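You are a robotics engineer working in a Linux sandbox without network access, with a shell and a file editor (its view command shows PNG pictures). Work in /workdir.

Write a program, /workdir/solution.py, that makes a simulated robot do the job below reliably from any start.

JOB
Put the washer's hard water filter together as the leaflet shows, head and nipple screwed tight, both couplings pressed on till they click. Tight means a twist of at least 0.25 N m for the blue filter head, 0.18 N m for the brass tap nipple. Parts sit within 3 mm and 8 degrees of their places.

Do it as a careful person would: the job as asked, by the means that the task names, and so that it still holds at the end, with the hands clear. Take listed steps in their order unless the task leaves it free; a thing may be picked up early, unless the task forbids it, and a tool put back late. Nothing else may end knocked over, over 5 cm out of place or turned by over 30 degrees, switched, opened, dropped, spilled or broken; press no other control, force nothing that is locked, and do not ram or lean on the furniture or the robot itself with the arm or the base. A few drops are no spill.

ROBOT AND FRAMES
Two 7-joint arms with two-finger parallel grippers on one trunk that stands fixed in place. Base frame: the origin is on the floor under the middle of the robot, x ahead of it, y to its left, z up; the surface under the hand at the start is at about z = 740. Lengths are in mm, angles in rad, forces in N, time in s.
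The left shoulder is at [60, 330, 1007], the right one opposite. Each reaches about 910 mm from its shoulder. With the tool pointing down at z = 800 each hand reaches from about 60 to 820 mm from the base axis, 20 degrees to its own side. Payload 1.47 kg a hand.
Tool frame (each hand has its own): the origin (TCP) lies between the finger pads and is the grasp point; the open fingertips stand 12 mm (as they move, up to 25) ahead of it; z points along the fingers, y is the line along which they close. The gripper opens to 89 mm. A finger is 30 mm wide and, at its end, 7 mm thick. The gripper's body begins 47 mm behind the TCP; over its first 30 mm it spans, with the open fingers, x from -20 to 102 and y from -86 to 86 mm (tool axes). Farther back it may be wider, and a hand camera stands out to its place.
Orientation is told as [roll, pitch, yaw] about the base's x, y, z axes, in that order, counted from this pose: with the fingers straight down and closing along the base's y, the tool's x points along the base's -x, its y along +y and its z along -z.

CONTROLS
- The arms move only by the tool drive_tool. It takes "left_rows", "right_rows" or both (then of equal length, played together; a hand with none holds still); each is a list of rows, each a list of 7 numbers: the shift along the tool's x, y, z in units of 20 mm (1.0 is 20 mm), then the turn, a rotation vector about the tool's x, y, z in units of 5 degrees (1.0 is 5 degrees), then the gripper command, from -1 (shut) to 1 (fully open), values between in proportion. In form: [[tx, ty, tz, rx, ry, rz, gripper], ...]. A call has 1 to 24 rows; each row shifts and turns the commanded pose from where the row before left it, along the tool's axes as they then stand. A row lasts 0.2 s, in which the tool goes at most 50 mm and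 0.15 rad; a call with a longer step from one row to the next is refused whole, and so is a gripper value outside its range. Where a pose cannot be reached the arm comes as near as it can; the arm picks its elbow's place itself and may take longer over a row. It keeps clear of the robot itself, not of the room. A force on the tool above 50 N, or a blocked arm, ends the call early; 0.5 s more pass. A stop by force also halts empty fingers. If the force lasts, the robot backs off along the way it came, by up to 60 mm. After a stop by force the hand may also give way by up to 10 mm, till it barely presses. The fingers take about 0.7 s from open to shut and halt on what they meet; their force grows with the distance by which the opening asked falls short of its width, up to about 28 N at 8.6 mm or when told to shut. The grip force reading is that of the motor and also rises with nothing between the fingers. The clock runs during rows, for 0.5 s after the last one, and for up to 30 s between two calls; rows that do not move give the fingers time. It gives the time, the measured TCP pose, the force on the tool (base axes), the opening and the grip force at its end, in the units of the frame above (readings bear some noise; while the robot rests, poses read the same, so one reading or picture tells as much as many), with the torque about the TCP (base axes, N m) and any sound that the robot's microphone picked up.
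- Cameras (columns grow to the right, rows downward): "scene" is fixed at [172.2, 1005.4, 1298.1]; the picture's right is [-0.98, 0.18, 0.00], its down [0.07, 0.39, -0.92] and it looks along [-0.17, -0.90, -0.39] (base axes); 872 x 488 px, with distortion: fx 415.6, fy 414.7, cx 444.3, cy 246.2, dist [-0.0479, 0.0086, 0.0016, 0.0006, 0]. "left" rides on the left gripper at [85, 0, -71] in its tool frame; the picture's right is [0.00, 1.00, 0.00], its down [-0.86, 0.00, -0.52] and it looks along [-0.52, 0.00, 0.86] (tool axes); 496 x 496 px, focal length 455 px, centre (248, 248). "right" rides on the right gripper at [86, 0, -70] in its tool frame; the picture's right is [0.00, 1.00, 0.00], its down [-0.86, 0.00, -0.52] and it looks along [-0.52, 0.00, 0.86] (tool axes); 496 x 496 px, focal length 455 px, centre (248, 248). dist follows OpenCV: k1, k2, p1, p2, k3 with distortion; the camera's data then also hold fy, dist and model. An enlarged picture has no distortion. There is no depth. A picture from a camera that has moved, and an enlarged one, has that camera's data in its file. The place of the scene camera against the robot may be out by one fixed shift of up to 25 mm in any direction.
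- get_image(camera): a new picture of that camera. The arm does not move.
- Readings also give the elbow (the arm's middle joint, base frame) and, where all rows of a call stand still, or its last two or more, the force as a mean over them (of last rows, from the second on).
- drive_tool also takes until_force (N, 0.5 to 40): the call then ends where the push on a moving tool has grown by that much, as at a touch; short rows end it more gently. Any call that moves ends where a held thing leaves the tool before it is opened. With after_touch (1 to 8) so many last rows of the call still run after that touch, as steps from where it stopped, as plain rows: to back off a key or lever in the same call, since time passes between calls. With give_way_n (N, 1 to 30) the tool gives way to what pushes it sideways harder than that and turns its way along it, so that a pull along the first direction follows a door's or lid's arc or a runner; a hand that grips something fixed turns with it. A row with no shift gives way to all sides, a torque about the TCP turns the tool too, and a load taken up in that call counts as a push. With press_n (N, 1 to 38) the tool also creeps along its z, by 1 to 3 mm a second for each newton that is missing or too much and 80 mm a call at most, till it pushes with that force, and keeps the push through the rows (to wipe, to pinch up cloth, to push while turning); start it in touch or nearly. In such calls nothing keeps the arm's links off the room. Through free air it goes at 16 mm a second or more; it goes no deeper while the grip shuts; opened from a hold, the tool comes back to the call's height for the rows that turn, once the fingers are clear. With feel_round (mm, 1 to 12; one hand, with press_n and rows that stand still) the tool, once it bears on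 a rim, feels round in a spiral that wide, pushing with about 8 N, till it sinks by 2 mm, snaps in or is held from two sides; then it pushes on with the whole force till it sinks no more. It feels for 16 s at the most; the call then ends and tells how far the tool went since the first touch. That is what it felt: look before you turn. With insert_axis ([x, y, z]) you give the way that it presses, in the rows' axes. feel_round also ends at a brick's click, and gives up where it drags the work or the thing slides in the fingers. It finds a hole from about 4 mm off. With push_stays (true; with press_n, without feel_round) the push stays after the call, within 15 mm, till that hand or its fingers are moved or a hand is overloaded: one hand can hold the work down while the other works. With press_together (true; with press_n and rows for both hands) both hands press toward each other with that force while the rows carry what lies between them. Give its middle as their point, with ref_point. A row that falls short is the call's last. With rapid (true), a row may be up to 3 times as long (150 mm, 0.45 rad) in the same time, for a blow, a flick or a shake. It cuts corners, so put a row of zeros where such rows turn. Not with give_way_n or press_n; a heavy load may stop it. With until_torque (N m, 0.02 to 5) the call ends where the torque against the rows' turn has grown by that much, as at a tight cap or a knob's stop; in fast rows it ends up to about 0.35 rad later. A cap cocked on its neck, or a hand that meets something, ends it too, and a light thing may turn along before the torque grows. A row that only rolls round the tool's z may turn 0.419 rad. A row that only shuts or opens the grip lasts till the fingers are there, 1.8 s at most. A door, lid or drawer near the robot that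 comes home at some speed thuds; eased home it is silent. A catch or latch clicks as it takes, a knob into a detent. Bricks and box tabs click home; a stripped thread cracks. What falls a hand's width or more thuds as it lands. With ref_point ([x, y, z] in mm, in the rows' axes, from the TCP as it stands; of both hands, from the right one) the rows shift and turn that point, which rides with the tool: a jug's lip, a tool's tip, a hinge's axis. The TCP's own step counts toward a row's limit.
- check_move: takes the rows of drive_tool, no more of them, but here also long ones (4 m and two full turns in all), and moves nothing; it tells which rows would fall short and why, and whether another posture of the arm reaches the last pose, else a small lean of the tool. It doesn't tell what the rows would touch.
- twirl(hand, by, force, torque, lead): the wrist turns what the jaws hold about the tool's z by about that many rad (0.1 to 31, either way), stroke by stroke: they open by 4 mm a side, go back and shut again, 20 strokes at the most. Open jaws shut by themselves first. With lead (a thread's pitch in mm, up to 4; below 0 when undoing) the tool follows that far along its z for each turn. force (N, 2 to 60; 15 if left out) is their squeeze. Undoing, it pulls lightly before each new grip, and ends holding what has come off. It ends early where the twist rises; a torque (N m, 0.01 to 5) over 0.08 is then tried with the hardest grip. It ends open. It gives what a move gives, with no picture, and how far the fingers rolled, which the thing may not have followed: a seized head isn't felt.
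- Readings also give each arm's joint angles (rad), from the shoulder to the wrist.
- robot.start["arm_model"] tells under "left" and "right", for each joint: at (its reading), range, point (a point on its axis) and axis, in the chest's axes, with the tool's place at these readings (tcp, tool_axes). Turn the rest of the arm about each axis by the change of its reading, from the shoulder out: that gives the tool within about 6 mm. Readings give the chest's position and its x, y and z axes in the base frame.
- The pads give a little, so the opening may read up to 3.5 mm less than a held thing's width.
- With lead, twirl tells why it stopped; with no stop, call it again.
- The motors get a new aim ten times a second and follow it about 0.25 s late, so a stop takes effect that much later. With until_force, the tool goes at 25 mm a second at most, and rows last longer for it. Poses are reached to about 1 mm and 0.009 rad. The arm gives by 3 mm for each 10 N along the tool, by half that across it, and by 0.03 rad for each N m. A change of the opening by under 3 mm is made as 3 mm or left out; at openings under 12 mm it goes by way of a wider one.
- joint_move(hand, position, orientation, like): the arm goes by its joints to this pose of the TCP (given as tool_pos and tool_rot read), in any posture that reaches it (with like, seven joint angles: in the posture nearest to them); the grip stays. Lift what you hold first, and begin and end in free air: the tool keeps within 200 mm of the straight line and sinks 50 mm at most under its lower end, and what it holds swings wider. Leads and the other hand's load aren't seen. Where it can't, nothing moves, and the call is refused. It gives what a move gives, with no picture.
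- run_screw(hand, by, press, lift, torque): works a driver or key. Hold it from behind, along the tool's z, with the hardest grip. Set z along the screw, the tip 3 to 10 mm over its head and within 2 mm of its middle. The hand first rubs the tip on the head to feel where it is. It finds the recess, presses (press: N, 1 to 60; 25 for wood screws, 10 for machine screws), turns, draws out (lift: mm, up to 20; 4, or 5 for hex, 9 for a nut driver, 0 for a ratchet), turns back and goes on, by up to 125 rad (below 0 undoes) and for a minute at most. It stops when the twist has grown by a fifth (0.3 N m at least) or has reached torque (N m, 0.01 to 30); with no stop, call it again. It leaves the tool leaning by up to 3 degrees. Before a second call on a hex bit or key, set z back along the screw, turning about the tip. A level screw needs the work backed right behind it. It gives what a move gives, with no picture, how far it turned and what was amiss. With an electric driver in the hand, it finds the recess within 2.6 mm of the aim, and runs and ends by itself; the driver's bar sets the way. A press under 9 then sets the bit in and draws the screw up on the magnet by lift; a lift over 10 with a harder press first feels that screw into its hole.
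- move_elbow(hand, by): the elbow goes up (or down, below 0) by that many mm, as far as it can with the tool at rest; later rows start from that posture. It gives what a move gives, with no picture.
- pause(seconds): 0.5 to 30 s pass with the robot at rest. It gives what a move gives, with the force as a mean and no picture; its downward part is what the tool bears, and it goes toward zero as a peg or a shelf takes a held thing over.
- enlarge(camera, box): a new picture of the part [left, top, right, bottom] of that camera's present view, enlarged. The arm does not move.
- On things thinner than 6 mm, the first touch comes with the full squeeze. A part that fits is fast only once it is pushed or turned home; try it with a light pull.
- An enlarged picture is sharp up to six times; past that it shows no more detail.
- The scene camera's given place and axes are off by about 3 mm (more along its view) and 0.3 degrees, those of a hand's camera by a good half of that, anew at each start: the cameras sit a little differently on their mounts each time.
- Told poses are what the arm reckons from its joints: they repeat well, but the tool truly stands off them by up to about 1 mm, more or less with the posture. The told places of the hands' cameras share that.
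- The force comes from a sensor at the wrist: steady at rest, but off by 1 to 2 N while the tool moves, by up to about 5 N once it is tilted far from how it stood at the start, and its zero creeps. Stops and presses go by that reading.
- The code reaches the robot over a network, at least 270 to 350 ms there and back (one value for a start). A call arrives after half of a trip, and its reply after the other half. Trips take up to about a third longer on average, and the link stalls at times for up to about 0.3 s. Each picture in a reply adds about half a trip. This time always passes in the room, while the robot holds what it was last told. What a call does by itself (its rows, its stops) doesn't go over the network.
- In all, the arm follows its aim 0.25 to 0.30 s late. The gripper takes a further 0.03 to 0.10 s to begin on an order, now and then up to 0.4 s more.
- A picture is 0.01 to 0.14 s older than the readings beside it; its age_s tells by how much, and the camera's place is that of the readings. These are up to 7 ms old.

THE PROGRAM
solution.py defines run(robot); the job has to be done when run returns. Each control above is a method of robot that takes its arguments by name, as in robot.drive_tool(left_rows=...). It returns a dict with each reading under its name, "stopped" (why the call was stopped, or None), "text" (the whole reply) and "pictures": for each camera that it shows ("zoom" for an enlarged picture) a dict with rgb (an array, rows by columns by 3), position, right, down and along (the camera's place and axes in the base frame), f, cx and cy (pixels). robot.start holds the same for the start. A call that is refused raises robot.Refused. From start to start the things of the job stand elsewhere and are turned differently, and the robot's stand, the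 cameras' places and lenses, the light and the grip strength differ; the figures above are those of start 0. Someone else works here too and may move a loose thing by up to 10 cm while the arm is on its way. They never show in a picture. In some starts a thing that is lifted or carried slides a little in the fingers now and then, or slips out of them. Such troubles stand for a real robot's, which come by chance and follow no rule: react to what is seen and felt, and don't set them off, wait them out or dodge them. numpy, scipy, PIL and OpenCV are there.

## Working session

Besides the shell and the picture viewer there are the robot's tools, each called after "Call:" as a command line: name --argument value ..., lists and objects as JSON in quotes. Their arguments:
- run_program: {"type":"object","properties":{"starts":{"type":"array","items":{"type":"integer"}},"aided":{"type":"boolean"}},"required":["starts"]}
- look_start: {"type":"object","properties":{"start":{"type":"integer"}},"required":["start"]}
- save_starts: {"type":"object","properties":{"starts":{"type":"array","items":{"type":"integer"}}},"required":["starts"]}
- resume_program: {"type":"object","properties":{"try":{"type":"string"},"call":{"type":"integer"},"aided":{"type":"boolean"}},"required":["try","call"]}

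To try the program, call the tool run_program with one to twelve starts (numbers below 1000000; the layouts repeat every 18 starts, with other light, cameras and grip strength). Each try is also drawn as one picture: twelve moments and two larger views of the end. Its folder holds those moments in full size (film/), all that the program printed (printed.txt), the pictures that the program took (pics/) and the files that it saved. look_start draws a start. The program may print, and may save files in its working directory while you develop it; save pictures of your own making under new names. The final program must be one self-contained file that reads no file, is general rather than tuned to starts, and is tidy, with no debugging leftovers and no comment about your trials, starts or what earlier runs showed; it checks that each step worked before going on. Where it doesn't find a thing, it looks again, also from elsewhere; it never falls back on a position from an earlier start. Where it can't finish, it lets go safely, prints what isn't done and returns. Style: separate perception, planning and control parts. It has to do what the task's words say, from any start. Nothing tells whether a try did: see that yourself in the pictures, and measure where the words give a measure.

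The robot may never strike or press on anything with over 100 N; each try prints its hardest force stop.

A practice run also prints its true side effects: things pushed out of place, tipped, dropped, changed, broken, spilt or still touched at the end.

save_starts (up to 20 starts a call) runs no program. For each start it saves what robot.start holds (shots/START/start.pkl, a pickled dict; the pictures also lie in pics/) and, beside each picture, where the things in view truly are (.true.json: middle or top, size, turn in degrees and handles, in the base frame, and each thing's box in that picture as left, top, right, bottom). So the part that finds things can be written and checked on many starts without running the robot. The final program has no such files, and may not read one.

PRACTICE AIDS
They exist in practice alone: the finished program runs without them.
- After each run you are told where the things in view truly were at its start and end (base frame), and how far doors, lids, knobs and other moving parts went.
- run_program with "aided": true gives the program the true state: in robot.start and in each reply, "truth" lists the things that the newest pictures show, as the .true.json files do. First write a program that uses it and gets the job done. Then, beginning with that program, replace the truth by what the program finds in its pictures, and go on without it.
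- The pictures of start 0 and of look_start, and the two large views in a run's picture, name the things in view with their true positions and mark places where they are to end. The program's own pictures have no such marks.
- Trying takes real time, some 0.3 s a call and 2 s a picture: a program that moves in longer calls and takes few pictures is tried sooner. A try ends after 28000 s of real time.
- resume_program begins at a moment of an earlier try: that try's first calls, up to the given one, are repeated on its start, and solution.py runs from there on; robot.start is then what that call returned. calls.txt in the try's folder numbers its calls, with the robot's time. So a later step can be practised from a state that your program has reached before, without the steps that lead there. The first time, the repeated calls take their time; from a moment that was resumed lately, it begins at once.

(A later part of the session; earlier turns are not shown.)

```bash
cd /workdir; cat src/2_perception.py
```

```text
# =====================================================================================
# Perception
# =====================================================================================

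WOOD_COLOUR = np.array([180.0, 160.0, 131.0])
USUAL_BRIGHTNESS = 128.0  # of the wood in a picture
EDGE_BINS = 8
GOOD_MATCH, FAIR_MATCH, POOR_MATCH = 0.5, 0.35, 0.2
CLEARLY_BETTER = 0.07
BY_MATCH = attrgetter("match")


def ramp(value, zero, one):
    return np.clip((value - zero) / (one - zero), 0, 1)


def band(value, low, high, soft):
    return ramp(value, low - soft, low) * ramp(value, high + soft, high)


def paint_maps(rgb):
    """How much each pixel looks like each paint, in a picture balanced on the table's wood."""
    hue, chroma, light = cv2.split(cv2.cvtColor(rgb / np.float32(WOOD_COLOUR[0]), cv2.COLOR_RGB2HSV))
    hue = (hue + 60) % 360 - 60
    neutral = ramp(chroma, 0.21, 0.13)
    bright = ramp(light, 1.15, 1.3) * ramp(chroma, 0.25, 0.35)
    vivid = np.maximum(ramp(chroma, 0.38, 0.52), bright)
    maps = {
        BLUE: band(hue, 190, 225, 20) * ramp(chroma, 0.08, 0.22),
        GREEN: band(hue, 100, 160, 25) * ramp(chroma, 0.08, 0.2),
        RED: band(hue, -15, 9, 8) * ramp(chroma, 0.25, 0.42),
        ORANGE: band(hue, 20, 40, 8) * vivid + 0.8 * band(hue, 48, 52, 8) * bright,
        BRASS: band(hue, 35, 56, 7) * vivid,
        YELLOW: band(hue, 41, 62, 6) * vivid * ramp(light, 0.15, 0.6),
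        WHITE: neutral * ramp(light, 0.7, 1.15),
        STEEL: np.maximum(neutral, ramp(chroma, 0.4, 0.3) * ramp(light, 0.7, 0.45) * 0.7),
        GREY: ramp(chroma, 0.24, 0.14) * band(light, 0.3, 0.8, 0.3),
        BLACK: ramp(light, 0.7, 0.4) * ramp(chroma, 0.42, 0.28),
        WOOD: band(hue, 28, 48, 8) * band(chroma, 0.23, 0.36, 0.07) * band(light, 0.45, 1.4, 0.15),
    }
    return np.clip([maps[paint] for paint in range(len(PAINTS))], 0, 1).astype(np.float32)


def finger_boxes(opening):
    """The corners of boxes round the fingers and their links, in the tool frame."""
    tip, inner = finger_reach(opening), opening / 2
    spans = [((-16, 16), (inner - 0.3, inner + 8), (tip + 1, tip - 12)),
             ((-16, 16), (inner - 0.3, inner + 15), (tip - 10, tip - 38)),
             ((-12, 12), (inner + 3, inner + 45), (tip - 30, -60))]
    return [np.array(list(product(*span))) * [1, side, 1] for span in spans for side in (1, -1)]


def camera_pose(picture):
    axes = np.column_stack([picture["right"], picture["down"], picture["along"]])
    return Pose(np.array(picture["position"], float), Rotation.from_matrix(axes).as_matrix())


class Lens:
    """What has been learnt about one hand's camera: its colour cast and how it truly sits."""

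    PLACE = np.array([85.15, 0.0, -70.15])  # in the tool frame
    MOUNT_SPREAD = np.array([1.5, 1.5, 2.2, 0.003, 0.003, 0.003])

    def __init__(self, picture, tool):
        self.mount = Pose(self.PLACE, tool.R.T @ camera_pose(picture).R)
        self.offsets = []  # of the camera's told places from where the tool's readings put it
        self.focal, self.size = picture["f"], picture["rgb"].shape[0]
        self.centre = np.array([picture["cx"], picture["cy"]])
        self.cast = None
        self.error = np.zeros(6)
        self.calibrated = False

    @staticmethod
    def corrected(camera, error):
        return camera @ Pose(error[:3], turn(error[3:]))

    def pose_in(self, picture, tool):
        """The camera's pose for this picture, brought into line with the tool's readings."""
        told = camera_pose(picture)
        self.offsets.append(told.p - tool.apply(self.PLACE))
        return told.shifted(-np.median(self.offsets, axis=0))

    def box_round(self, tool, point, radius):
        """The part of the camera's view that shows a ball round this point."""
        seen = (tool @ self.mount).inverse().apply(point)
        half = np.clip(self.focal * radius / seen[2], self.size / 12, self.size / 2)
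        x, y = np.clip(self.centre + self.focal * seen[:2] / seen[2], half, self.size - half)
        return [float(v) for v in (x - half, y - half, x + half, y + half)]

    def learn_cast(self, picture):
        """Take the colour cast from a picture whose middle shows mostly table."""
        middle = slice(self.size // 4, 3 * self.size // 4)
        cast = WOOD_COLOUR / np.median(picture["rgb"][middle, middle, :3], axis=(0, 1))
        self.cast = cast / cast[1]

    def calibrate(self, sightings):
        """Find the mounting error that makes views of one point agree; return what is left, in mm."""
        rays = [view.camera.inverse().apply(point) for view, point in sightings]
        height = sightings[0][1][2]

        def misfits(unknowns):
            cameras = [self.corrected(view.told, unknowns[:6]) for view, _ in sightings]
            return np.concatenate([(camera.p + camera.R @ ray * (height - camera.p[2]) / (camera.R @ ray)[2])[:2]
                                   - unknowns[6:] for camera, ray in zip(cameras, rays)])

        best = least_squares(lambda x: np.concatenate([misfits(x) / 0.15, x[:6] / self.MOUNT_SPREAD]),
                             np.concatenate([np.zeros(6), sightings[0][1][:2]]), x_scale="jac").x
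        left_over = float(np.abs(misfits(best)).max())
        if left_over < 0.6:
            self.error, self.calibrated = best[:6], True
        return left_over


class View:
    """One picture of a hand's camera, made ready for matching shapes near `focus`."""

    MARGIN = 90

    def __init__(self, picture, lens, tool, opening, focus):
        self.told = lens.pose_in(picture, tool)
        self.tool = self.told @ lens.mount.inverse()
        self.camera = lens.corrected(self.told, lens.error)
        self.eye = self.camera.p
        self.focal, self.centre = picture["f"], np.array([picture["cx"], picture["cy"]]) - 0.5
        self.scale = self.focal / np.linalg.norm(focus - self.eye)
        rgb = np.asarray(picture["rgb"], np.float32)[..., :3]
        self.clear = np.ones(rgb.shape[:2], np.uint8)
        for box in finger_boxes(opening):
            self.cover(self.tool.apply(box), 0.0 if lens.calibrated else 2.5)
        self.rgb = self._balanced(rgb * lens.cast.astype(np.float32))
        self.shrink = min(1.0, 1.6 / self.scale)

    def _balanced(self, rgb):
        sample = rgb[::4, ::4]
        hue, chroma, light = cv2.split(cv2.cvtColor(sample, cv2.COLOR_RGB2HSV))
        wood = (self.clear[::4, ::4] > 0) & (hue > 25) & (hue < 50) & (chroma > 0.2) & (chroma < 0.4) & (light > 40)
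        trust = ramp(wood.mean(), 0.03, 0.3)
        brightness = USUAL_BRIGHTNESS + (trust * (np.percentile(light[wood], 60) - USUAL_BRIGHTNESS) if trust else 0.0)
        return rgb * np.float32(WOOD_COLOUR[0] / brightness)

    def project(self, points):
        seen = (points - self.eye) @ self.camera.R
        return self.centre + self.focal * seen[..., :2] / np.maximum(seen[..., 2:], 1.0)

    def on_level(self, pixels, z):
        flat = (np.asarray(pixels, float) - self.centre) / self.focal
        rays = np.concatenate([flat, np.ones(flat.shape[:-1] + (1,))], -1) @ self.camera.R.T
        return self.eye + rays * (z - self.eye[2]) / np.minimum(rays[..., 2:], -0.05)

    def cover(self, points, margin=0.0):
        """Leave out the region in which these points lie."""
        points = np.concatenate([points + margin * side * axis for axis in self.camera.R.T[:2] for side in (1, -1)])
        cv2.fillConvexPoly(self.clear, cv2.convexHull(np.round(self.project(points)).astype(np.int32)), 0)

    def shows(self, points):
        pixels = np.round(self.project(points)).astype(int)
        inside = ((pixels >= 2) & (pixels < len(self.clear) - 2)).all(-1)
        pixels = pixels * inside[..., None]
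        return inside & (self.clear[pixels[..., 1], pixels[..., 0]] > 0)

    def _shrunk(self, image):
        return cv2.resize(image, None, fx=self.shrink, fy=self.shrink, interpolation=cv2.INTER_AREA)

    def small(self, points):
        """Where points fall in the reduced maps."""
        return (self.project(points) + 0.5) * self.shrink - 0.5

    @cached_property
    def tone(self):
        return cv2.GaussianBlur(np.sqrt(self.rgb), (0, 0), 1.0)

    @cached_property
    def paints(self):
        return paint_maps(cv2.GaussianBlur(self._shrunk(self.rgb), (0, 0), 0.6))

    @cached_property
    def darkness(self):
        return ramp(self._shrunk(self.rgb)[..., 1], 150, 60)

    @cached_property
    def clear_small(self):
        return self._shrunk(self.clear.astype(np.float32)) > 0.9

    @cached_property
    def evidence(self):
        """Maps of paints and of edges in each direction, framed by a margin that tells nothing."""
        tone = cv2.GaussianBlur(np.sqrt(self._shrunk(self.rgb)), (0, 0), 0.7)
        gx, gy = (cv2.Sobel(tone, cv2.CV_32F, *order) / 8 for order in ((1, 0), (0, 1)))
        slopes = [np.linalg.norm(gx * np.cos(a) + gy * np.sin(a), axis=2) for a in np.arange(EDGE_BINS) * np.pi / EDGE_BINS]
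        whole = np.sqrt((gx ** 2 + gy ** 2).sum(2))
        edges = [cv2.GaussianBlur((slope ** 2 / (whole ** 2 + 0.12)) ** 2, (0, 0), 0.6) for slope in slopes]
        maps = np.where(self.clear_small, np.concatenate([self.paints, edges]), 0.25).astype(np.float32)
        return np.pad(maps, ((0, 0), (self.MARGIN,) * 2, (self.MARGIN,) * 2), constant_values=0.25)

    def edge_normals(self, features):
        pixels = self.project(features.edges)
        return pixels, unit(self.project(features.edges + 0.1 * features.tangents) - pixels)[:, ::-1] * [1, -1]

    def nearest_edges(self, pixels, normals, reach):
        """Distance along each normal to the clearest edge within reach, and its contrast."""
        steps = np.arange(-np.ceil(reach) - 1.5, np.ceil(reach) + 1.6, 0.5)
        line = (pixels[:, None] + normals[:, None] * steps[:, None]).astype(np.float32)
        tones = cv2.remap(self.tone, line[..., 0], line[..., 1], cv2.INTER_LINEAR, borderMode=cv2.BORDER_REPLICATE)
        contrast, steps = np.linalg.norm(tones[:, 4:] - tones[:, :-4], axis=2), steps[2:-2]
        left, middle, right = contrast[:, :-2], contrast[:, 1:-1], contrast[:, 2:]
        peaks = middle * ((middle >= left) & (middle > right))
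        row, best = np.arange(len(pixels)), np.argmax(peaks * np.exp(-(steps[1:-1] / reach) ** 2), 1)
        left, middle, right = left[row, best], middle[row, best], right[row, best]
        offset = np.clip(0.25 * (right - left) / np.maximum(2 * middle - left - right, 1e-6), -0.25, 0.25)
        return steps[1:-1][best] + offset, peaks[row, best]


def match_shifts(view, thing, shifts):
    """How well the thing, moved by each of the shifts, explains the picture (0 to 1)."""
    features = thing.part.shape.features(thing.pose, view.eye)
    if not len(features.faces) or not len(features.edges):
        return np.zeros(len(shifts))
    maps = view.evidence
    size = maps.shape[1]
    moves = np.round(view.small(thing.middle + shifts) - view.small(thing.middle)).astype(int)

    def mean_at(points, layers):
        pixels = np.round(view.small(points)).astype(int) + view.MARGIN
        places = np.clip(pixels + moves[:, None], 0, size - 1)
        return maps.ravel()[(layers * size + places[..., 1]) * size + places[..., 0]].mean(1)

    normals = view.edge_normals(features)[1]
    directions = np.round(np.arctan2(normals[:, 1], normals[:, 0]) * EDGE_BINS / np.pi).astype(int) % EDGE_BINS
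    thin = slice(None, None, 1 + len(normals) // 150)
    outline = mean_at(features.edges[thin], len(PAINTS) + directions[thin])
    paint = mean_at(features.faces, features.paints)
    apart = 1 - mean_at(features.fringe, thing.part.key_paint) if len(features.fringe) else 1.0
    return np.sqrt(outline * paint * apart)


def best_match(view, guesses, reach, step=1.5, axes=np.eye(3)[:2]):
    """The best of the guesses, each tried at all shifts along the axes within reach."""
    offsets = np.arange(-round(reach / step), round(reach / step) + 1) * step
    shifts = np.array(list(product(offsets, repeat=len(axes)))) @ axes
    best = replace(guesses[0], match=0.0)
    for guess in guesses:
        scores = match_shifts(view, guess, shifts)
        if scores.max() > best.match:
            best = Thing(guess.part, guess.pose.shifted(shifts[scores.argmax()]), float(scores.max()))
    return best


def refine(view, thing, freedom, axes=np.eye(3)):
    """Fit the thing's edges to the picture.

    `freedom` gives the expected error of three shifts along `axes` and three turns about them.
    """
    change = np.zeros(6)
    middle, pose = thing.middle, thing.pose
    for reach in (2.5, 1.8, 1.2, 0.8, 0.6, 0.5):
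        features = thing.part.shape.features(pose, view.eye).kept(view.shows)
        if len(features.edges) < 20:
            return replace(thing, match=0.0)
        pixels, normals = view.edge_normals(features)
        distances, contrast = view.nearest_edges(pixels, normals, max(1.5, reach * view.scale))
        motions = list(axes.T) + [np.cross(axis, features.edges - middle) for axis in axes.T]
        slopes = np.column_stack([np.sum((view.project(features.edges + 1e-3 * m) - pixels) * normals, 1) * 1e3
                                  for m in motions])
        spread, step = max(0.7, 0.25 * reach * view.scale), np.zeros(6)
        prior = 1 / np.maximum(freedom, 1e-5) ** 2
        for _ in range(4):
            weights = 0.1 * np.minimum(contrast / 0.8, 1) ** 2 / (spread ** 2 + (distances - slopes @ step) ** 2)
            step = np.linalg.solve(slopes.T * weights @ slopes + np.diag(prior),
                                   slopes.T @ (weights * distances) - prior * change)
        change += step
        rotation = turn(axes @ change[3:])
        pose = Pose(middle + axes @ change[:3] + rotation @ (thing.pose.p - middle), rotation @ thing.pose.R)
    fitted = Thing(thing.part, pose)
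    return replace(fitted, match=float(match_shifts(view, fitted, np.zeros((1, 3)))[0]))


def resting(part, place, heading, tilt, floor=TABLE):
    """The part at rest on a level floor, with its middle over this place."""
    axes = tilted(heading, tilt)
    if part is BOWL:
        return Thing(part, Pose(at_height(place, floor), axes))
    origin = place - axes[:, 2] * part.shape.height / 2
    return Thing(part, Pose(at_height(origin, floor + part.shape.depth_below(axes[:, 2])), axes))


def come_to_rest(thing):
    """A thing that is let go on the table stays as it is, or rocks over its rim on to its foot."""
    part = thing.part
    if part is BOWL or any(abs(thing.tilt - tilt) < 10 * DEG for tilt in part.lies_at):
        return thing
    return resting(part, thing.pose.p - part.shape.radius * (1 - np.cos(thing.tilt)) * level(thing.heading), 0.0, 0.0)


def ways_to_rest(part, view, spot):
    """All the ways in which the part could rest so as to show its key paint at this pixel."""
    if part is BOWL:
        centre = view.on_level(spot, TABLE + BASE_HEIGHT)
        return [resting(part, centre - 25 * level(h), h, 0.0) for h in HEADINGS]
    floors = (TABLE + REST_HEIGHT, TABLE) if part is RING else (TABLE,)
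    ways = [(0.0, 0.0, floor) for floor in floors]
    for tilt in part.lies_at:
        ways += [(heading, tilt, TABLE) for heading in HEADINGS[:1 if tilt == np.pi else 12 if part.reversible else None]]
    guesses = []
    for way in ways:
        guess = resting(part, np.zeros(3), *way)
        guesses.append(resting(part, view.on_level(spot, guess.middle[2]), *way))
    return guesses


def settle(view, thing):
    """Refine a thing that rests on the table, or on something level."""
    if thing.part is BOWL:
        return refine(view, thing, np.array([5, 5, 0, 0, 0, 0.2]))
    if abs(thing.pose.z[2]) > 0.99:
        return refine(view, thing, np.array([5, 5, 0, 0, 0, 0]))
    return refine(view, thing, np.array([5, 5, 0.3, 0, 0.05, 0.2]), tilted(heading_of(thing.pose.z)))


def likely_spots(view, part, allowed, count):
    """Pixels round which the part's key paint stands out from the table."""
    size = view.scale * view.shrink * (38 if part is BOWL else part.shape.radius)
    paint = view.darkness if part is RING else view.paints[part.key_paint]
    inside, around = (cv2.GaussianBlur(paint * view.clear_small, (0, 0), k * size) for k in (0.55, 1.6))
    response = inside - 0.8 * around
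    on_wood = cv2.GaussianBlur(view.paints[WOOD], (0, 0), size + 12 * view.scale * view.shrink) > 0.25
    rows, columns = np.nonzero((response == ndimage.maximum_filter(response, int(size) | 1)) & (response > 0.025) & on_wood)
    spots = (np.column_stack([columns, rows]) + 0.5) / view.shrink - 0.5
    spots = spots[np.argsort(-response[rows, columns])]
    return [spot for spot in spots if allowed(view.on_level(spot, TABLE + 10))][:count]


def detect_at(view, part, spot, reach=14.0):
    """The best way in which the part could rest about this pixel."""
    rough = [best_match(view, [guess], reach, reach / 7) for guess in ways_to_rest(part, view, spot)]
    rough = sorted(rough, key=BY_MATCH, reverse=True)[:3]
    return max([settle(view, best_match(view, [thing], reach / 7, 0.7)) for thing in rough
                if thing.match >= 0.6 * rough[0].match], key=BY_MATCH)


def detect(view, part, allowed, count=3):
    """Places where the picture seems to show the part, the likeliest first."""
    found = [detect_at(view, part, spot, 30.0 if part is BOWL else 14.0)
             for spot in likely_spots(view, part, allowed, count)]
    return sorted(found, key=BY_MATCH, reverse=True)


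def identify(view, guess, parts):
    """Which of the parts an enlarged view shows where this one was guessed."""
    spot = view.project(guess.middle)
    rivals = [recheck(view, guess)]
    if guess.part is not BOWL:
        rivals += [detect_at(view, part, spot) for part in parts if part is not guess.part]
    return max(rivals, key=BY_MATCH)


def recheck(view, thing):
    """The thing as this picture shows it, if it is still about where it was."""
    if thing.part is BOWL:
        turned = [Thing(BOWL, thing.pose.rolled(angle * DEG)) for angle in (0, -6, 6)]
        as_before = refine(view, thing, np.array([1.0, 1.0, 0, 0, 0, 0.02]))
        afresh, margin = settle(view, best_match(view, turned, 9.0, 1.0)), 0.04
    else:
        as_before = settle(view, best_match(view, [thing], 9.0, 1.0))
        afresh = detect_at(view, thing.part, view.project(thing.middle))
        margin = CLEARLY_BETTER if abs(afresh.tilt - as_before.tilt) > 45 * DEG else 0.02
    return afresh if afresh.match > as_before.match + margin else as_before


def fit_landmark(view, landmark):
    """Where an upright part of the filter is, at its known height."""
    return refine(view, best_match(view, [landmark], 5.0, 0.7), np.array([3.0, 3.0, 0, 0, 0, 0]))


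def fit_droop(view, load):
    """How a ring hangs from the fingers that hold its wall."""
    grip = UP * finger_reach(RING.width)
    droops = np.arange(-24, 25, 1.5) * DEG
    hangs = [Pose(grip, turn([droop, 0, 0])) @ load.pose.shifted(-grip) for droop in droops]
    matches = np.array([best_match(view, [Thing(RING, view.tool @ hang)], 1.5, 0.5, view.tool.R.T[:2]).match for hang in hangs])
    best = np.argmax(matches - 0.5 * np.minimum(np.abs(droops), 0.1))
    return Thing(RING, hangs[best], float(matches[best]))


def fit_in_hand(view, load):
    """Where a held part sits between the fingers: a little aside, or sunk along their pads."""
    if load.part is RING:
        return fit_droop(view, load)
    expected = Thing(load.part, view.tool @ load.pose)
    sight, across = unit(expected.middle - view.eye), view.tool.R[:, 1]
    axes = np.column_stack([unit(np.cross(across, sight)), across, sight])
    sunk = best_match(view, [replace(expected, pose=expected.pose.shifted(-4 * UP))], 9.0, 0.5, UP[None])
    kept, sunk = (refine(view, guess, np.array([1.0, 0.2, 2.0, 0.0, 0.01, 0.0]), axes) for guess in (expected, sunk))
    best = sunk if sunk.match > kept.match + CLEARLY_BETTER else kept
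    aside, down = (np.linalg.solve(np.column_stack([way, across, sight]), best.middle - expected.middle)[0] * way
                   for way in (unit(np.cross(across, UP)), UP))
    shift = aside if np.linalg.norm(aside) < 1.8 else down
    return Thing(load.part, view.tool.inverse() @ expected.pose.shifted(shift), best.match)


def paint_share(view, points, paint):
    """How much of this paint the picture shows at these points."""
    columns, rows = np.round(view.small(points[view.shows(points)])).astype(int).T
    return float(view.paints[paint][rows, columns].sum()) / max(len(rows), 1)


def shows_paint(view, thing):
    """Whether the picture has the thing's key paint where it should be."""
    features = thing.part.shape.features(thing.pose, view.eye)
    return paint_share(view, features.faces[features.paints == thing.part.key_paint], thing.part.key_paint) > 0.25


def shows_ribs(view, strainer):
    """Whether light and dark alternate round the strainer's disc."""
    pixels = np.round(view.project(strainer.pose.apply(Solid.around(15.0, 2.8, np.arange(0, 360, 4) * DEG)))).astype(int)
    tones = view.tone[..., 1][tuple(np.clip(pixels, 0, len(view.tone) - 1).T[::-1])]
    return np.median(np.abs(np.diff(tones))) > 0.22


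def fit_height(view, thing, low, high):
    """The part, kept on its upright axis, at the height between these that suits the picture best."""
    middle = Thing(thing.part, Pose(at_height(thing.pose.p, TABLE + (low + high) / 2), thing.pose.R))
    guesses = [replace(middle, pose=middle.pose.shifted(UP * z)) for z in np.arange(low - high, high - low + 1, 8.0) / 2]
    up_and_across = np.array([UP, unit(np.cross(UP, view.eye - middle.middle))])
    return refine(view, best_match(view, guesses, 3.0, 0.5, up_and_across), np.array([0.3, 0.3, 2.0, 0.01, 0.01, 0.0]))


def fit_ring(view, home):
    """The ring as it lies on its flange, is wedged aslant on the neck, hangs from it or rests on the rim."""
    across = unit(np.cross(UP, view.eye - home.middle))

    def by_flanks(ring):
        top = ring.pose.apply(Solid.around(25.6, 5.0, np.arange(0, 360, 3) * DEG))
        top = top[np.argsort(top @ across)]
        black = np.mean([paint_share(view, flank, BLACK) for flank in (top[:15], top[-15:])])
        return replace(ring, match=ring.match * float(ramp(black, 0.1, 0.8)))

    def fitted(ways, freedom):
        guesses = [Thing(RING, Pose(at_height(home.pose.p + aside * level(heading), TABLE + height), tilted(heading, tilt * DEG)))
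                   for height, aside, tilt in ways for heading in (HEADINGS if tilt else [0.0])]
        guesses = sorted((by_flanks(best_match(view, [guess], 3.0, 1.0)) for guess in guesses), key=BY_MATCH)
        return [by_flanks(refine(view, guess, np.array(freedom))) for guess in guesses[-4:]]

    askew = [(NECK_TOP, 0, 0), (93.5, 0, 12), (94.5, 0, 16), (94.5, 0, 21), (94, 5, 30), (93.5, 8, 39), (93, 10, 47), (92.5, 11, 55)]
    return max(fitted([(home.pose.p[2] - TABLE, 0, 0)], [1.0, 1.0, 1.0, 0.01, 0.01, 0.0])
               + fitted(askew, [1.5, 1.5, 1.5, 0.08, 0.08, 0.08]), key=BY_MATCH)


class Room:
    """The table as the pictures show it: its near edge, the wall at its right and what stands on it."""

    CELL = 5.0
    XS, YS = np.arange(150, 1000, CELL), np.arange(-750, 460, CELL)
    LEAFLET_LEAN = 33 * DEG

    def __init__(self):
        self.cells = np.stack(np.broadcast_arrays(self.XS[:, None], self.YS, TABLE), -1)
        self.colours = []
        self.near, self.wall, self.doubt = 250.0, -490.0, 90.0
        self.back = np.full(len(self.YS), 2000.0)
        self.clutter = []

    def add(self, view):
        pixels = view.project(self.cells).astype(np.float32)
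        colour = cv2.remap(cv2.blur(view.rgb, (3, 3)), pixels[..., 0], pixels[..., 1], cv2.INTER_LINEAR)
        self.colours.append(np.where(view.shows(self.cells)[..., None], colour, np.nan))

    @staticmethod
    def _rise(places, layers, within):
        """Where, along the first axis of the layers, the values rise most."""
        steps = np.ma.masked_invalid(np.concatenate([layer[3:] - layer[:-3] for layer in layers], 1))
        rises = np.ma.median(steps, axis=1).filled(0.0) * (steps.count(1) > 20)
        middles = (places[3:] + places[:-3]) / 2
        return float(middles[np.argmax(np.convolve(rises, np.ones(3), "same") * within(middles))])

    def measure(self, things):
        """Work out the bounds; every thing that was found lies inside them."""
        places = np.array([thing.middle[:2] for thing in things])
        self.doubt = 5.0
        light = [np.log(colour[:, self.YS > -450, 0] + 5) for colour in self.colours]
        self.near = self._rise(self.XS, light, lambda x: x < places[:, 0].min() - 15)
        warmth = [np.log((colour[..., 1] + 5) / (colour[..., 2] + 5))[self.XS > self.near + 20].T for colour in self.colours]
        self.wall = self._rise(self.YS, warmth, lambda y: y < places[:, 1].min() - 15)
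        wood = np.max([paint_maps(np.nan_to_num(colour))[WOOD] for colour in self.colours], 0)
        seen = np.any([np.isfinite(colour[..., 0]) for colour in self.colours], 0)
        apart = np.linalg.norm(self.cells[:, :, None, :2] - places, axis=-1).min(-1)
        other = (wood < 0.35) & seen & (apart > 45) & (self.XS[:, None] > self.near + 25) & (self.YS > self.wall + 30)
        large = other & ndimage.binary_opening(ndimage.binary_closing(other, np.ones((3, 3))) | ~seen, np.ones((14, 14)))
        large = ndimage.binary_opening(large, np.ones((3, 14)))
        self.back = ndimage.minimum_filter1d(np.where(large, self.XS[:, None], 2000.0).min(0), 13)
        small = ndimage.binary_opening(other & (apart > 110) & (self.XS[:, None] < self.back - 20), np.ones((3, 3)))
        self.clutter = [(*self.cells[box].mean((0, 1))[:2], self.CELL * np.hypot(*small[box].shape) / 2, TABLE + 40)
                        for box in ndimage.find_objects(ndimage.label(small)[0])]

    def behind(self, points):
        return np.interp(points[..., 1], self.YS, self.back)

    def clearance(self, points):
        """Distance to the wall, or to the leaflet that leans back from its foot."""
        leaflet = ((self.behind(points) - points[..., 0]) * np.cos(self.LEAFLET_LEAN)
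                   + (points[..., 2] - TABLE) * np.sin(self.LEAFLET_LEAN))
        return np.minimum(points[..., 1] - self.wall, leaflet)

    def holds(self, point):
        """Whether a part may lie here."""
        return self.inset(point) > -self.doubt and point[0] < 830 and point[1] < 400

    def inset(self, points):
        """How far inside the table's bounds the points lie."""
        return np.minimum.reduce([points[..., 0] - self.near, points[..., 1] - self.wall, self.behind(points) - points[..., 0]])
```

```bash
cd /workdir; sed -n 1,330p src/3_planning.py
```

```text
# =====================================================================================
# Planning
# =====================================================================================

LEANS = np.array([0, -6, 6, -12, 12, -18, 18]) * DEG
FINGER_HALF_WIDTH = 15.0
STANDOFF = 75.0  # how far back along its fingers a hand waits before it closes in
HOVER = 62.0  # how far over its seat a held part waits
HOLD_OPENING = 78.0
ARMS_APART = 20.0
ARM_GAP_WORTH = 4.0  # the elbow is always near the wall, so a small gap there counts as much as a wide one at the hand
MIDFIELD = np.array([470.0, -100.0, TABLE])


class Arm:
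    """The kinematics of one arm, for many poses at once, with its elbow up."""

    WRIST_REACH = 641.0
    FREE = [0, 1, 3, 4, 5]

    def __init__(self, model, chest):
        self.at, self.limits = np.array(model["at"]), np.array(model["range"])
        self.points, self.axes = chest.apply(model["point"]), unit(model["axis"]) @ chest.R.T
        self.tool = chest @ Pose(np.array(model["tcp"]), Rotation.from_matrix(np.transpose(model["tool_axes"])).as_matrix())
        self.shoulder = self.points[0]
        self.side = np.sign(self.shoulder[1])  # 1 for the left arm, -1 for the right
        place, heading = ((260, 530, 1080), -50) if self.side > 0 else ((280, -365, 1080), 80)
        self.parking = Pose(np.array(place, float), tool_axes(heading * DEG))
        self.parked = self.solve([self.parking])[0]

    def forward(self, angles):
        """The tool's places and axes, and a point on each joint's axis with that axis."""
        count = len(angles)
        turns = turn((self.axes * (angles - self.at)[..., None]).reshape(-1, 3)).reshape(count, 7, 3, 3)
        rotation, shift = np.tile(np.eye(3), (count, 1, 1)), np.zeros((count, 3))
        points, axes = np.empty((count, 7, 3)), np.empty((count, 7, 3))
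        for i in range(7):
            points[:, i], axes[:, i] = rotation @ self.points[i] + shift, rotation @ self.axes[i]
            rotation = rotation @ turns[:, i]
            shift = points[:, i] - rotation @ self.points[i]
        return shift + rotation @ self.tool.p, rotation @ self.tool.R, points, axes

    def balls(self, angles):
        """Centres and radii of balls that contain the arm, whose forearm bulges outward; the last three contain its hand."""
        places, frames, points, axes = self.forward(angles)
        elbow, wrist = points[:, 3], points[:, 5]
        back = -axes[:, 4] * np.sign(np.sum(axes[:, 4] * (wrist - elbow), 1, keepdims=True))
        elbow_out, wrist_out = self.side * axes[:, 3], self.side * axes[:, 5]
        balls = [(self.shoulder + k * (elbow - self.shoulder), 60) for k in (0.25, 0.5, 0.75, 1.0)]
        balls += [(elbow + 72 * elbow_out, 66), (wrist + 272 * back + 60 * elbow_out, 55)]
        balls += [(wrist + k * back, 50) for k in (270, 210, 150)]
        balls += [(wrist + 70 * back + 50 * wrist_out, 40), (wrist + 50 * wrist_out, 48), (wrist, 58)]
        balls += [(places + frames @ point, radius) for *point, radius in (
            (0, 0, -300, 52), (0, 0, -247, 52), (0, 0, -208, 42), (0, 0, -170, 42), (0, 0, -100, 62), (0, 0, -30, 62), (85, 0, -85, 35))]
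        centres, radii = zip(*balls)
        return np.stack(centres, 1), np.array(radii, float)

    def solve(self, poses):
        """Joint angles for the poses, and how awkward each posture is (inf where there is none)."""
        places, goals = np.array([pose.p for pose in poses]), np.array([pose.R for pose in poses])
        outward = places - 247 * goals[..., 2] - self.shoulder
        angles = np.tile([0.0, 0.2, 0.0, 1.7, 0.0, 1.2, 0.0], (len(poses), 1))
        angles[:, 0] = self.axes[0, 2] * np.arctan2(outward[:, 1], outward[:, 0])
        for _ in range(18):
            tips, frames, points, axes = self.forward(angles)
            error = np.hstack([(places - tips) / 300, goals[..., 2] - frames[..., 2]])
            slopes = np.concatenate([np.cross(axes, tips[:, None] - points) / 300,
                                     np.cross(axes, frames[:, None, :, 2])], 2)[:, self.FREE]
            step = np.linalg.solve(slopes @ slopes.transpose(0, 2, 1) + 1e-3 * np.eye(5), slopes @ error[..., None])[..., 0]
            angles[:, self.FREE] += step * 0.5 / np.maximum(np.abs(step).max(1, keepdims=True), 0.5)
        tips, frames, points, _ = self.forward(angles)
        across = np.einsum("nij,ni->nj", frames, goals[..., 0])
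        angles[:, 6] = wrap(np.sign(self.axes[6] @ self.tool.z) * np.arctan2(across[:, 1], across[:, 0]))
        spare = np.minimum(angles - self.limits[:, 0], self.limits[:, 1] - angles).min(1)
        stretch = np.linalg.norm(points[:, 5] - self.shoulder, axis=1)
        cost = (2 * ramp(spare, 0.5, 0.1) + 3 * ramp(stretch, 590, self.WRIST_REACH) + 3 * ramp(stretch, 280, 180)
                + 5 * ramp(angles[:, 5], 0.7, 0.3) + ramp(np.abs(angles[:, 4]), 0.8, 1.8))
        possible = ((np.linalg.norm(places - tips, axis=1) < 2) & (np.linalg.norm(error, axis=1) < 0.02) & (spare > 0.12)
                    & (stretch < self.WRIST_REACH) & (angles[:, 5] > 0.3))
        return angles, np.where(possible, cost, np.inf)


def spread_over(*spans, spacing=17.0):
    """Points on the faces of a box."""
    grids = [np.linspace(low, high, max(2, int(abs(high - low) / spacing) + 2)) for low, high in spans]
    return [point for point in product(*grids) if any(v in span for v, span in zip(point, spans))]


@lru_cache(maxsize=100)
def hand_points(opening):
    """Points on the fingers, and on the rest of the hand with its camera, in the tool frame."""
    tip, inner = finger_reach(opening), opening / 2
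    finger = (spread_over((-15, 15), (inner, inner + 7), (tip, tip - 11))
              + spread_over((-15, 15), (inner + 13, inner + 14), (tip - 11, tip - 37)))
    link = [point for x in (-12, 12) for point in np.linspace((x, inner + 22, tip - 34), (x, 53 + 0.4 * opening, -35 - 0.35 * opening), 4)]
    camera = [(x, y, z) for x, z in ((74, -79), (99, -64), (111, -84), (86, -98), (92, -81), (62, -106), (45, -117))
              for y in (-14, 0, 14)]
    body = (spread_over((-22, 28), (-53, 53), (-45, -100)) + spread_over((-38, 38), (-50, 50), (-110, -180), spacing=25.0)
            + spread_over((-57, -40), (-25, 25), (-80, -118), spacing=25.0))
    mirror = np.array([1, -1, 1])
    return np.vstack([finger, finger * mirror]), np.vstack([link, link * mirror, camera, body])


def outline_points(part):
    """Points on a part's outside, in its own frame."""
    if part is BOWL:
        return np.vstack([part.shape.rim[::8], outline_points(FLANGE) + UP * (NECK_TOP - 3)])
    return np.concatenate([Solid.around(radius, height, HEADINGS[::2]) for radius, height in part.shape.corners])


@dataclass
class World:
    """What is believed: the room, the loose things and what has been fitted so far."""

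    room: Room = field(default_factory=Room)
    things: dict = field(default_factory=dict)
    fitted: dict = field(default_factory=dict)  # the height of each fitted part's origin
    fast: set = field(default_factory=set)  # the parts that were felt to get tight or heard to click
    last_seen: dict = field(default_factory=dict)
    rest: np.ndarray = None  # where the ring's wooden rest stands
    station: np.ndarray = None  # where the bowl was found to be well placed

    def forget(self, part):
        self.last_seen[part] = self.things.pop(part).middle

    def shift_bowl(self, by):
        self.things[BOWL] = replace(self.things[BOWL], pose=self.things[BOWL].pose.shifted(at_height(by, 0.0)))

    def seat(self, part, height):
        """The part upright at this height over its place in the filter."""
        bowl = self.things[BOWL].pose
        aside = SPIGOT_PLACE if part in (GREY_COUPLING, SPIGOT) else 0.0
        return Thing(part, bowl @ Pose(np.array([aside, 0.0, height]), np.eye(3)))

    def landmark(self, part=None):
        """What shows best where this part's seat is."""
        if part is GREY_COUPLING:
            return self.seat(SPIGOT, BASE_HEIGHT)
        for top in (NIPPLE, HEAD):
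            if top in self.fitted:
                return self.seat(top, self.fitted[top])
        return self.seat(ROD, ROD_HEIGHT)

    def posts_of(self, thing, ignore=()):
        """Upright cylinders (x, y, radius, top) that contain the thing."""
        shape = thing.part.shape
        if thing.part is not BOWL:
            ends = [thing.pose.p + thing.pose.z * shape.height * k for k in (0.25, 0.75)]
            lying = np.hypot(*thing.pose.z[:2])
            top = thing.middle[2] + shape.height / 2 * abs(thing.pose.z[2]) + shape.radius * lying
            radius = REST_RADIUS if thing.part is RING and thing.raised else shape.radius + 3 * lying
            return [(*end[:2], radius, top) for end in ends]
        spans = [(x, 31.0, BASE_HEIGHT) for x in (-5.0, 20.0, 45.0)] + [(0.0, 28.0, NECK_TOP), (SPIGOT_PLACE, 7.0, SPIGOT_TOP)]
        spans += [(SPIGOT_PLACE * (part is GREY_COUPLING), part.shape.radius, height + part.shape.height)
                  for part, height in self.fitted.items() if part not in ignore]
        return [(*thing.pose.apply([x, 0, 0])[:2], radius, TABLE + top) for x, radius, top in spans]

    def posts(self, ignore=()):
        posts = [post for part, thing in self.things.items() if part not in ignore for post in self.posts_of(thing, ignore)]
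        if BOWL not in self.things and BOWL in self.last_seen:
            posts.append((*self.last_seen[BOWL][:2], 130.0, TABLE + 185))
        taking_ring = RING in ignore and RING in self.things and self.things[RING].raised
        if self.rest is not None and not taking_ring:
            posts.append((*self.rest[:2], REST_RADIUS, TABLE + REST_HEIGHT))
        return np.array(posts + self.room.clutter).reshape(-1, 4)

    def room_at(self, places, ignore=()):
        """How much bare table there is round each place."""
        posts = self.posts(ignore)
        gaps = np.linalg.norm(places[:, None, :2] - posts[:, :2], axis=2) - posts[:, 2]
        return np.minimum(gaps.min(1, initial=np.inf), self.room.inset(places) - 15)


@dataclass(frozen=True)
class Grasp:
    """Where a hand takes a thing, and how the thing then sits in its tool frame."""

    hand: object
    pose: Pose
    load: Thing
    width: float
    cost: float

    @property
    def opening(self):
        return self.width + {RING: 10.0, BOWL: 24.0}.get(self.load.part, 18.0)


def fingers_at(tips, axes, width):
    """The tool pose that puts the middle of the fingertips here."""
    return Pose(tips - finger_reach(width) * axes[:, 2], axes)


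def backed_off(pose, distance=STANDOFF):
    return pose.shifted(-distance * pose.z)


def top_grasps(hand, thing, lean, higher=0.0):
    """Grasps of an upright thing from above, with the hand leaning so far toward its camera."""
    part = thing.part
    upright = thing.pose if part is BOWL else Pose(thing.pose.p, np.eye(3))
    walls = product((RING_WALL, -RING_WALL), (0, 5 * DEG, 10 * DEG)) if part is RING else [(0.0, 0.0)]
    for (aside, side), heading in product(walls, HEADINGS):
        axes = tool_axes(heading, lean)
        tips = upright.p + UP * (part.tips + higher + 9 * abs(np.sin(lean))) + aside * axes[:, 1]
        load = Thing(part, fingers_at(tips, axes, part.width).inverse() @ upright)
        pose = fingers_at(tips, tool_axes(heading, lean, side * np.sign(aside)), part.width)
        swing = abs(load.pose.R[0, 0]) if part is BOWL else 0.0
        yield Grasp(hand, pose, load, part.width, (0.45 * abs(lean) + 0.5 * side) / DEG + swing)


def rim_grasps(hand, ring):
    """Grasps of the wall of a ring that lies on the rim of the neck; the higher it is there, the better."""
    for heading, aside in product(HEADINGS, (RING_WALL, -RING_WALL)):
        axes = tool_axes(heading)
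        outward = aside * axes[:, 1]
        tips = at_height(ring.middle + outward * np.cos(ring.tilt), TABLE + NECK_TOP + 0.8)
        pose = fingers_at(tips, axes, RING.width)
        yield Grasp(hand, pose, Thing(RING, pose.inverse() @ ring.pose), RING.width, 15 * outward @ ring.pose.z)


def side_grasps(hand, thing, leans, side=0.0):
    """Grasps across a lying thing, with the hand leaning toward its top and by `side` round its axis."""
    part, heading = thing.part, thing.heading
    lying = Pose(thing.pose.p, tilted(heading, thing.tilt))
    for lean, camera_low in product(leans, (False, True)):
        axes = tool_axes(heading, lean) if camera_low else tool_axes(heading + np.pi, -lean)
        half_edge = FINGER_HALF_WIDTH * (level(heading) * np.cos(lean) - UP * np.sin(lean))
        rise = TABLE + 2.0 + 22 * abs(side) + max(-2 * half_edge[2], 0.0) - lying.p[2]
        corner = lying.p + UP * rise + level(heading) * (1.5 - rise * lying.z[2]) / np.sin(thing.tilt)
        load = fingers_at(corner + half_edge, axes, part.girth).inverse() @ lying
        yield Grasp(hand, lying.rolled(side) @ load.inverse(), Thing(part, load), part.girth, 0.4 * abs(side) / DEG)


def corner_grasps(hand, thing, leans):
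    """Grasps with the lowest corners of the pads, for a hand that may lean far; a lying thing is taken by its ends."""
    part, ways = thing.part, [(heading, heading) for heading in thing.heading + HEADINGS]
    if thing.upright:
        point, width = thing.pose.p + UP * (part.tips + 4.5), part.width
    elif thing.capsized:
        point, width = thing.pose.apply(UP * part.shape.belly), part.girth
        ways = ways if thing.tilt > 170 * DEG else ways[:1]
    else:
        point, width = thing.middle, part.shape.height
        ways = [(thing.heading, thing.heading + side * np.pi / 2) for side in (1, -1)]
    for (its_heading, heading), lean, camera_low in product(ways, leans, (False, True)):
        axes = tool_axes(heading, lean) if camera_low else tool_axes(heading + np.pi, -lean)
        pose = fingers_at(point + 4.5 * axes[:, 2] + 10 * np.sign(np.round(axes[2, 0], 2)) * axes[:, 0], axes, width)
        load = pose.inverse() @ Pose(thing.pose.p, tilted(its_heading, thing.tilt))
        yield Grasp(hand, pose, Thing(part, load), width, 0.0 if thing.capsized else 20.0)


def righting_grasps(hand, thing, leans):
    return (corner_grasps if thing.capsized else side_grasps)(hand, thing, np.array(leans) * DEG)


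def way_up(thing):
    """The leans at which to take a thing that isn't upright and the tilts at which to let it go, in degrees.

    Let go aslant, a thing rights itself; a disc does so even from its edge. The head is first laid on its side.
    """
    if not thing.capsized:
        return range(25, 61, 5), (6, 14)
    return ((30, 40, 50, 60), (90,)) if thing.part is HEAD else ((45, 64, 67), (70, 74))


def shifting_grasps(hand, thing):
    """All the grasps with which a thing could be carried as it rests."""
    if thing.upright:
        for lean in (0,) if thing.part is RING else (0, -10, 10, -20):
            yield from top_grasps(hand, thing, lean * DEG)
    elif not thing.capsized:
        for side in (0, -10, 10, -18, 18):
            yield from side_grasps(hand, thing, np.arange(-30, 31, 10) * DEG, side * DEG)
    if thing.part is not RING:
        yield from corner_grasps(hand, thing, np.array([0, 30, 45, 60]) * DEG)


def cheapest(options, costs, what):
    if not len(options) or not np.isfinite(np.min(costs)):
        raise NoWay(f"no way to {what}")
    return options[int(np.argmin(costs))]


class Planner:
    """Chooses poses and routes that the arms reach and that keep clear of everything."""

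    def __init__(self, world, hands):
        self.world, self.hands = world, hands
        self.dead_ends = []  # hands and poses that have not worked

    def clearance(self, hand, angles, opening, poses=None, load=None, ignore=(), landing=False):
        """The least gap round hand, load and arm in each posture.

        Goal `poses` count on the other arm being parked. In a `landing` fingers and load may come to the table.
        """
        other = next(h for h in self.hands if h is not hand)
        places, frames = hand.arm.forward(angles)[:2]
        if poses is not None:
            places, frames = np.array([pose.p for pose in poses]), np.array([pose.R for pose in poses])
        fingers, body = hand_points(round(opening))
        carried = load.pose.apply(outline_points(load.part)) if load else np.zeros((0, 3))
        points = places[:, None] + np.vstack([body, fingers, carried]) @ frames.transpose(0, 2, 1)
        centres, radii = hand.arm.balls(angles)
        its_centres, its_radii = other.arm.balls(other.joints[None] if poses is None else other.arm.parked)
        between = np.linalg.norm(centres[:, :, None] - its_centres, axis=3) - radii[:, None] - its_radii
        centres, radii = centres[:, :-3], radii[:-3]
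        gaps = [points[:, :len(body) if landing else None, 2] - TABLE, self.world.room.clearance(points),
                centres[..., 2] - TABLE - radii, between.min(2) - ARMS_APART,
                ARM_GAP_WORTH * (self.world.room.clearance(centres) - radii)]
        lowest = points[..., 2].min(0)
        for x, y, radius, top in self.world.posts(ignore):
            low = points[:, lowest < top + 40]
            beside, above = np.hypot(low[..., 0] - x, low[..., 1] - y) - radius, low[..., 2] - top
            gaps.append(np.where((beside > 0) & (above > 0), np.hypot(beside, above), np.maximum(beside, above)))
            beside, above = np.hypot(centres[..., 0] - x, centres[..., 1] - y), np.maximum(centres[..., 2] - top, 0)
            gaps.append(np.hypot(beside, above) - radii - radius)
        return np.min([gap.min(1, initial=np.inf) for gap in gaps], 0)

    def rate(self, hand, poses, opening, least=3.0, **surroundings):
        """How awkward each pose is for the hand: inf where it is out of reach or has too little room."""
        angles, costs = hand.arm.solve(poses)
        places, frames = np.array([pose.p for pose in poses]), np.array([pose.R for pose in poses])
        costs += 6 * ramp(-hand.arm.side * places[:, 1], 180, 380)
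        for end in (pose for its_hand, pose in self.dead_ends if its_hand is hand):
            costs += 25 * ((np.linalg.norm(places - end.p, axis=1) < 40) & (np.sum(frames * end.R, (1, 2)) > 2.6))
        some = np.flatnonzero(np.isfinite(costs))
        if len(some):
            gaps = self.clearance(hand, angles[some], opening, [poses[i] for i in some], **surroundings)
            costs[some] += np.where(gaps < least, np.inf, 12 * np.exp(-np.maximum(gaps, 0) / 11))
```

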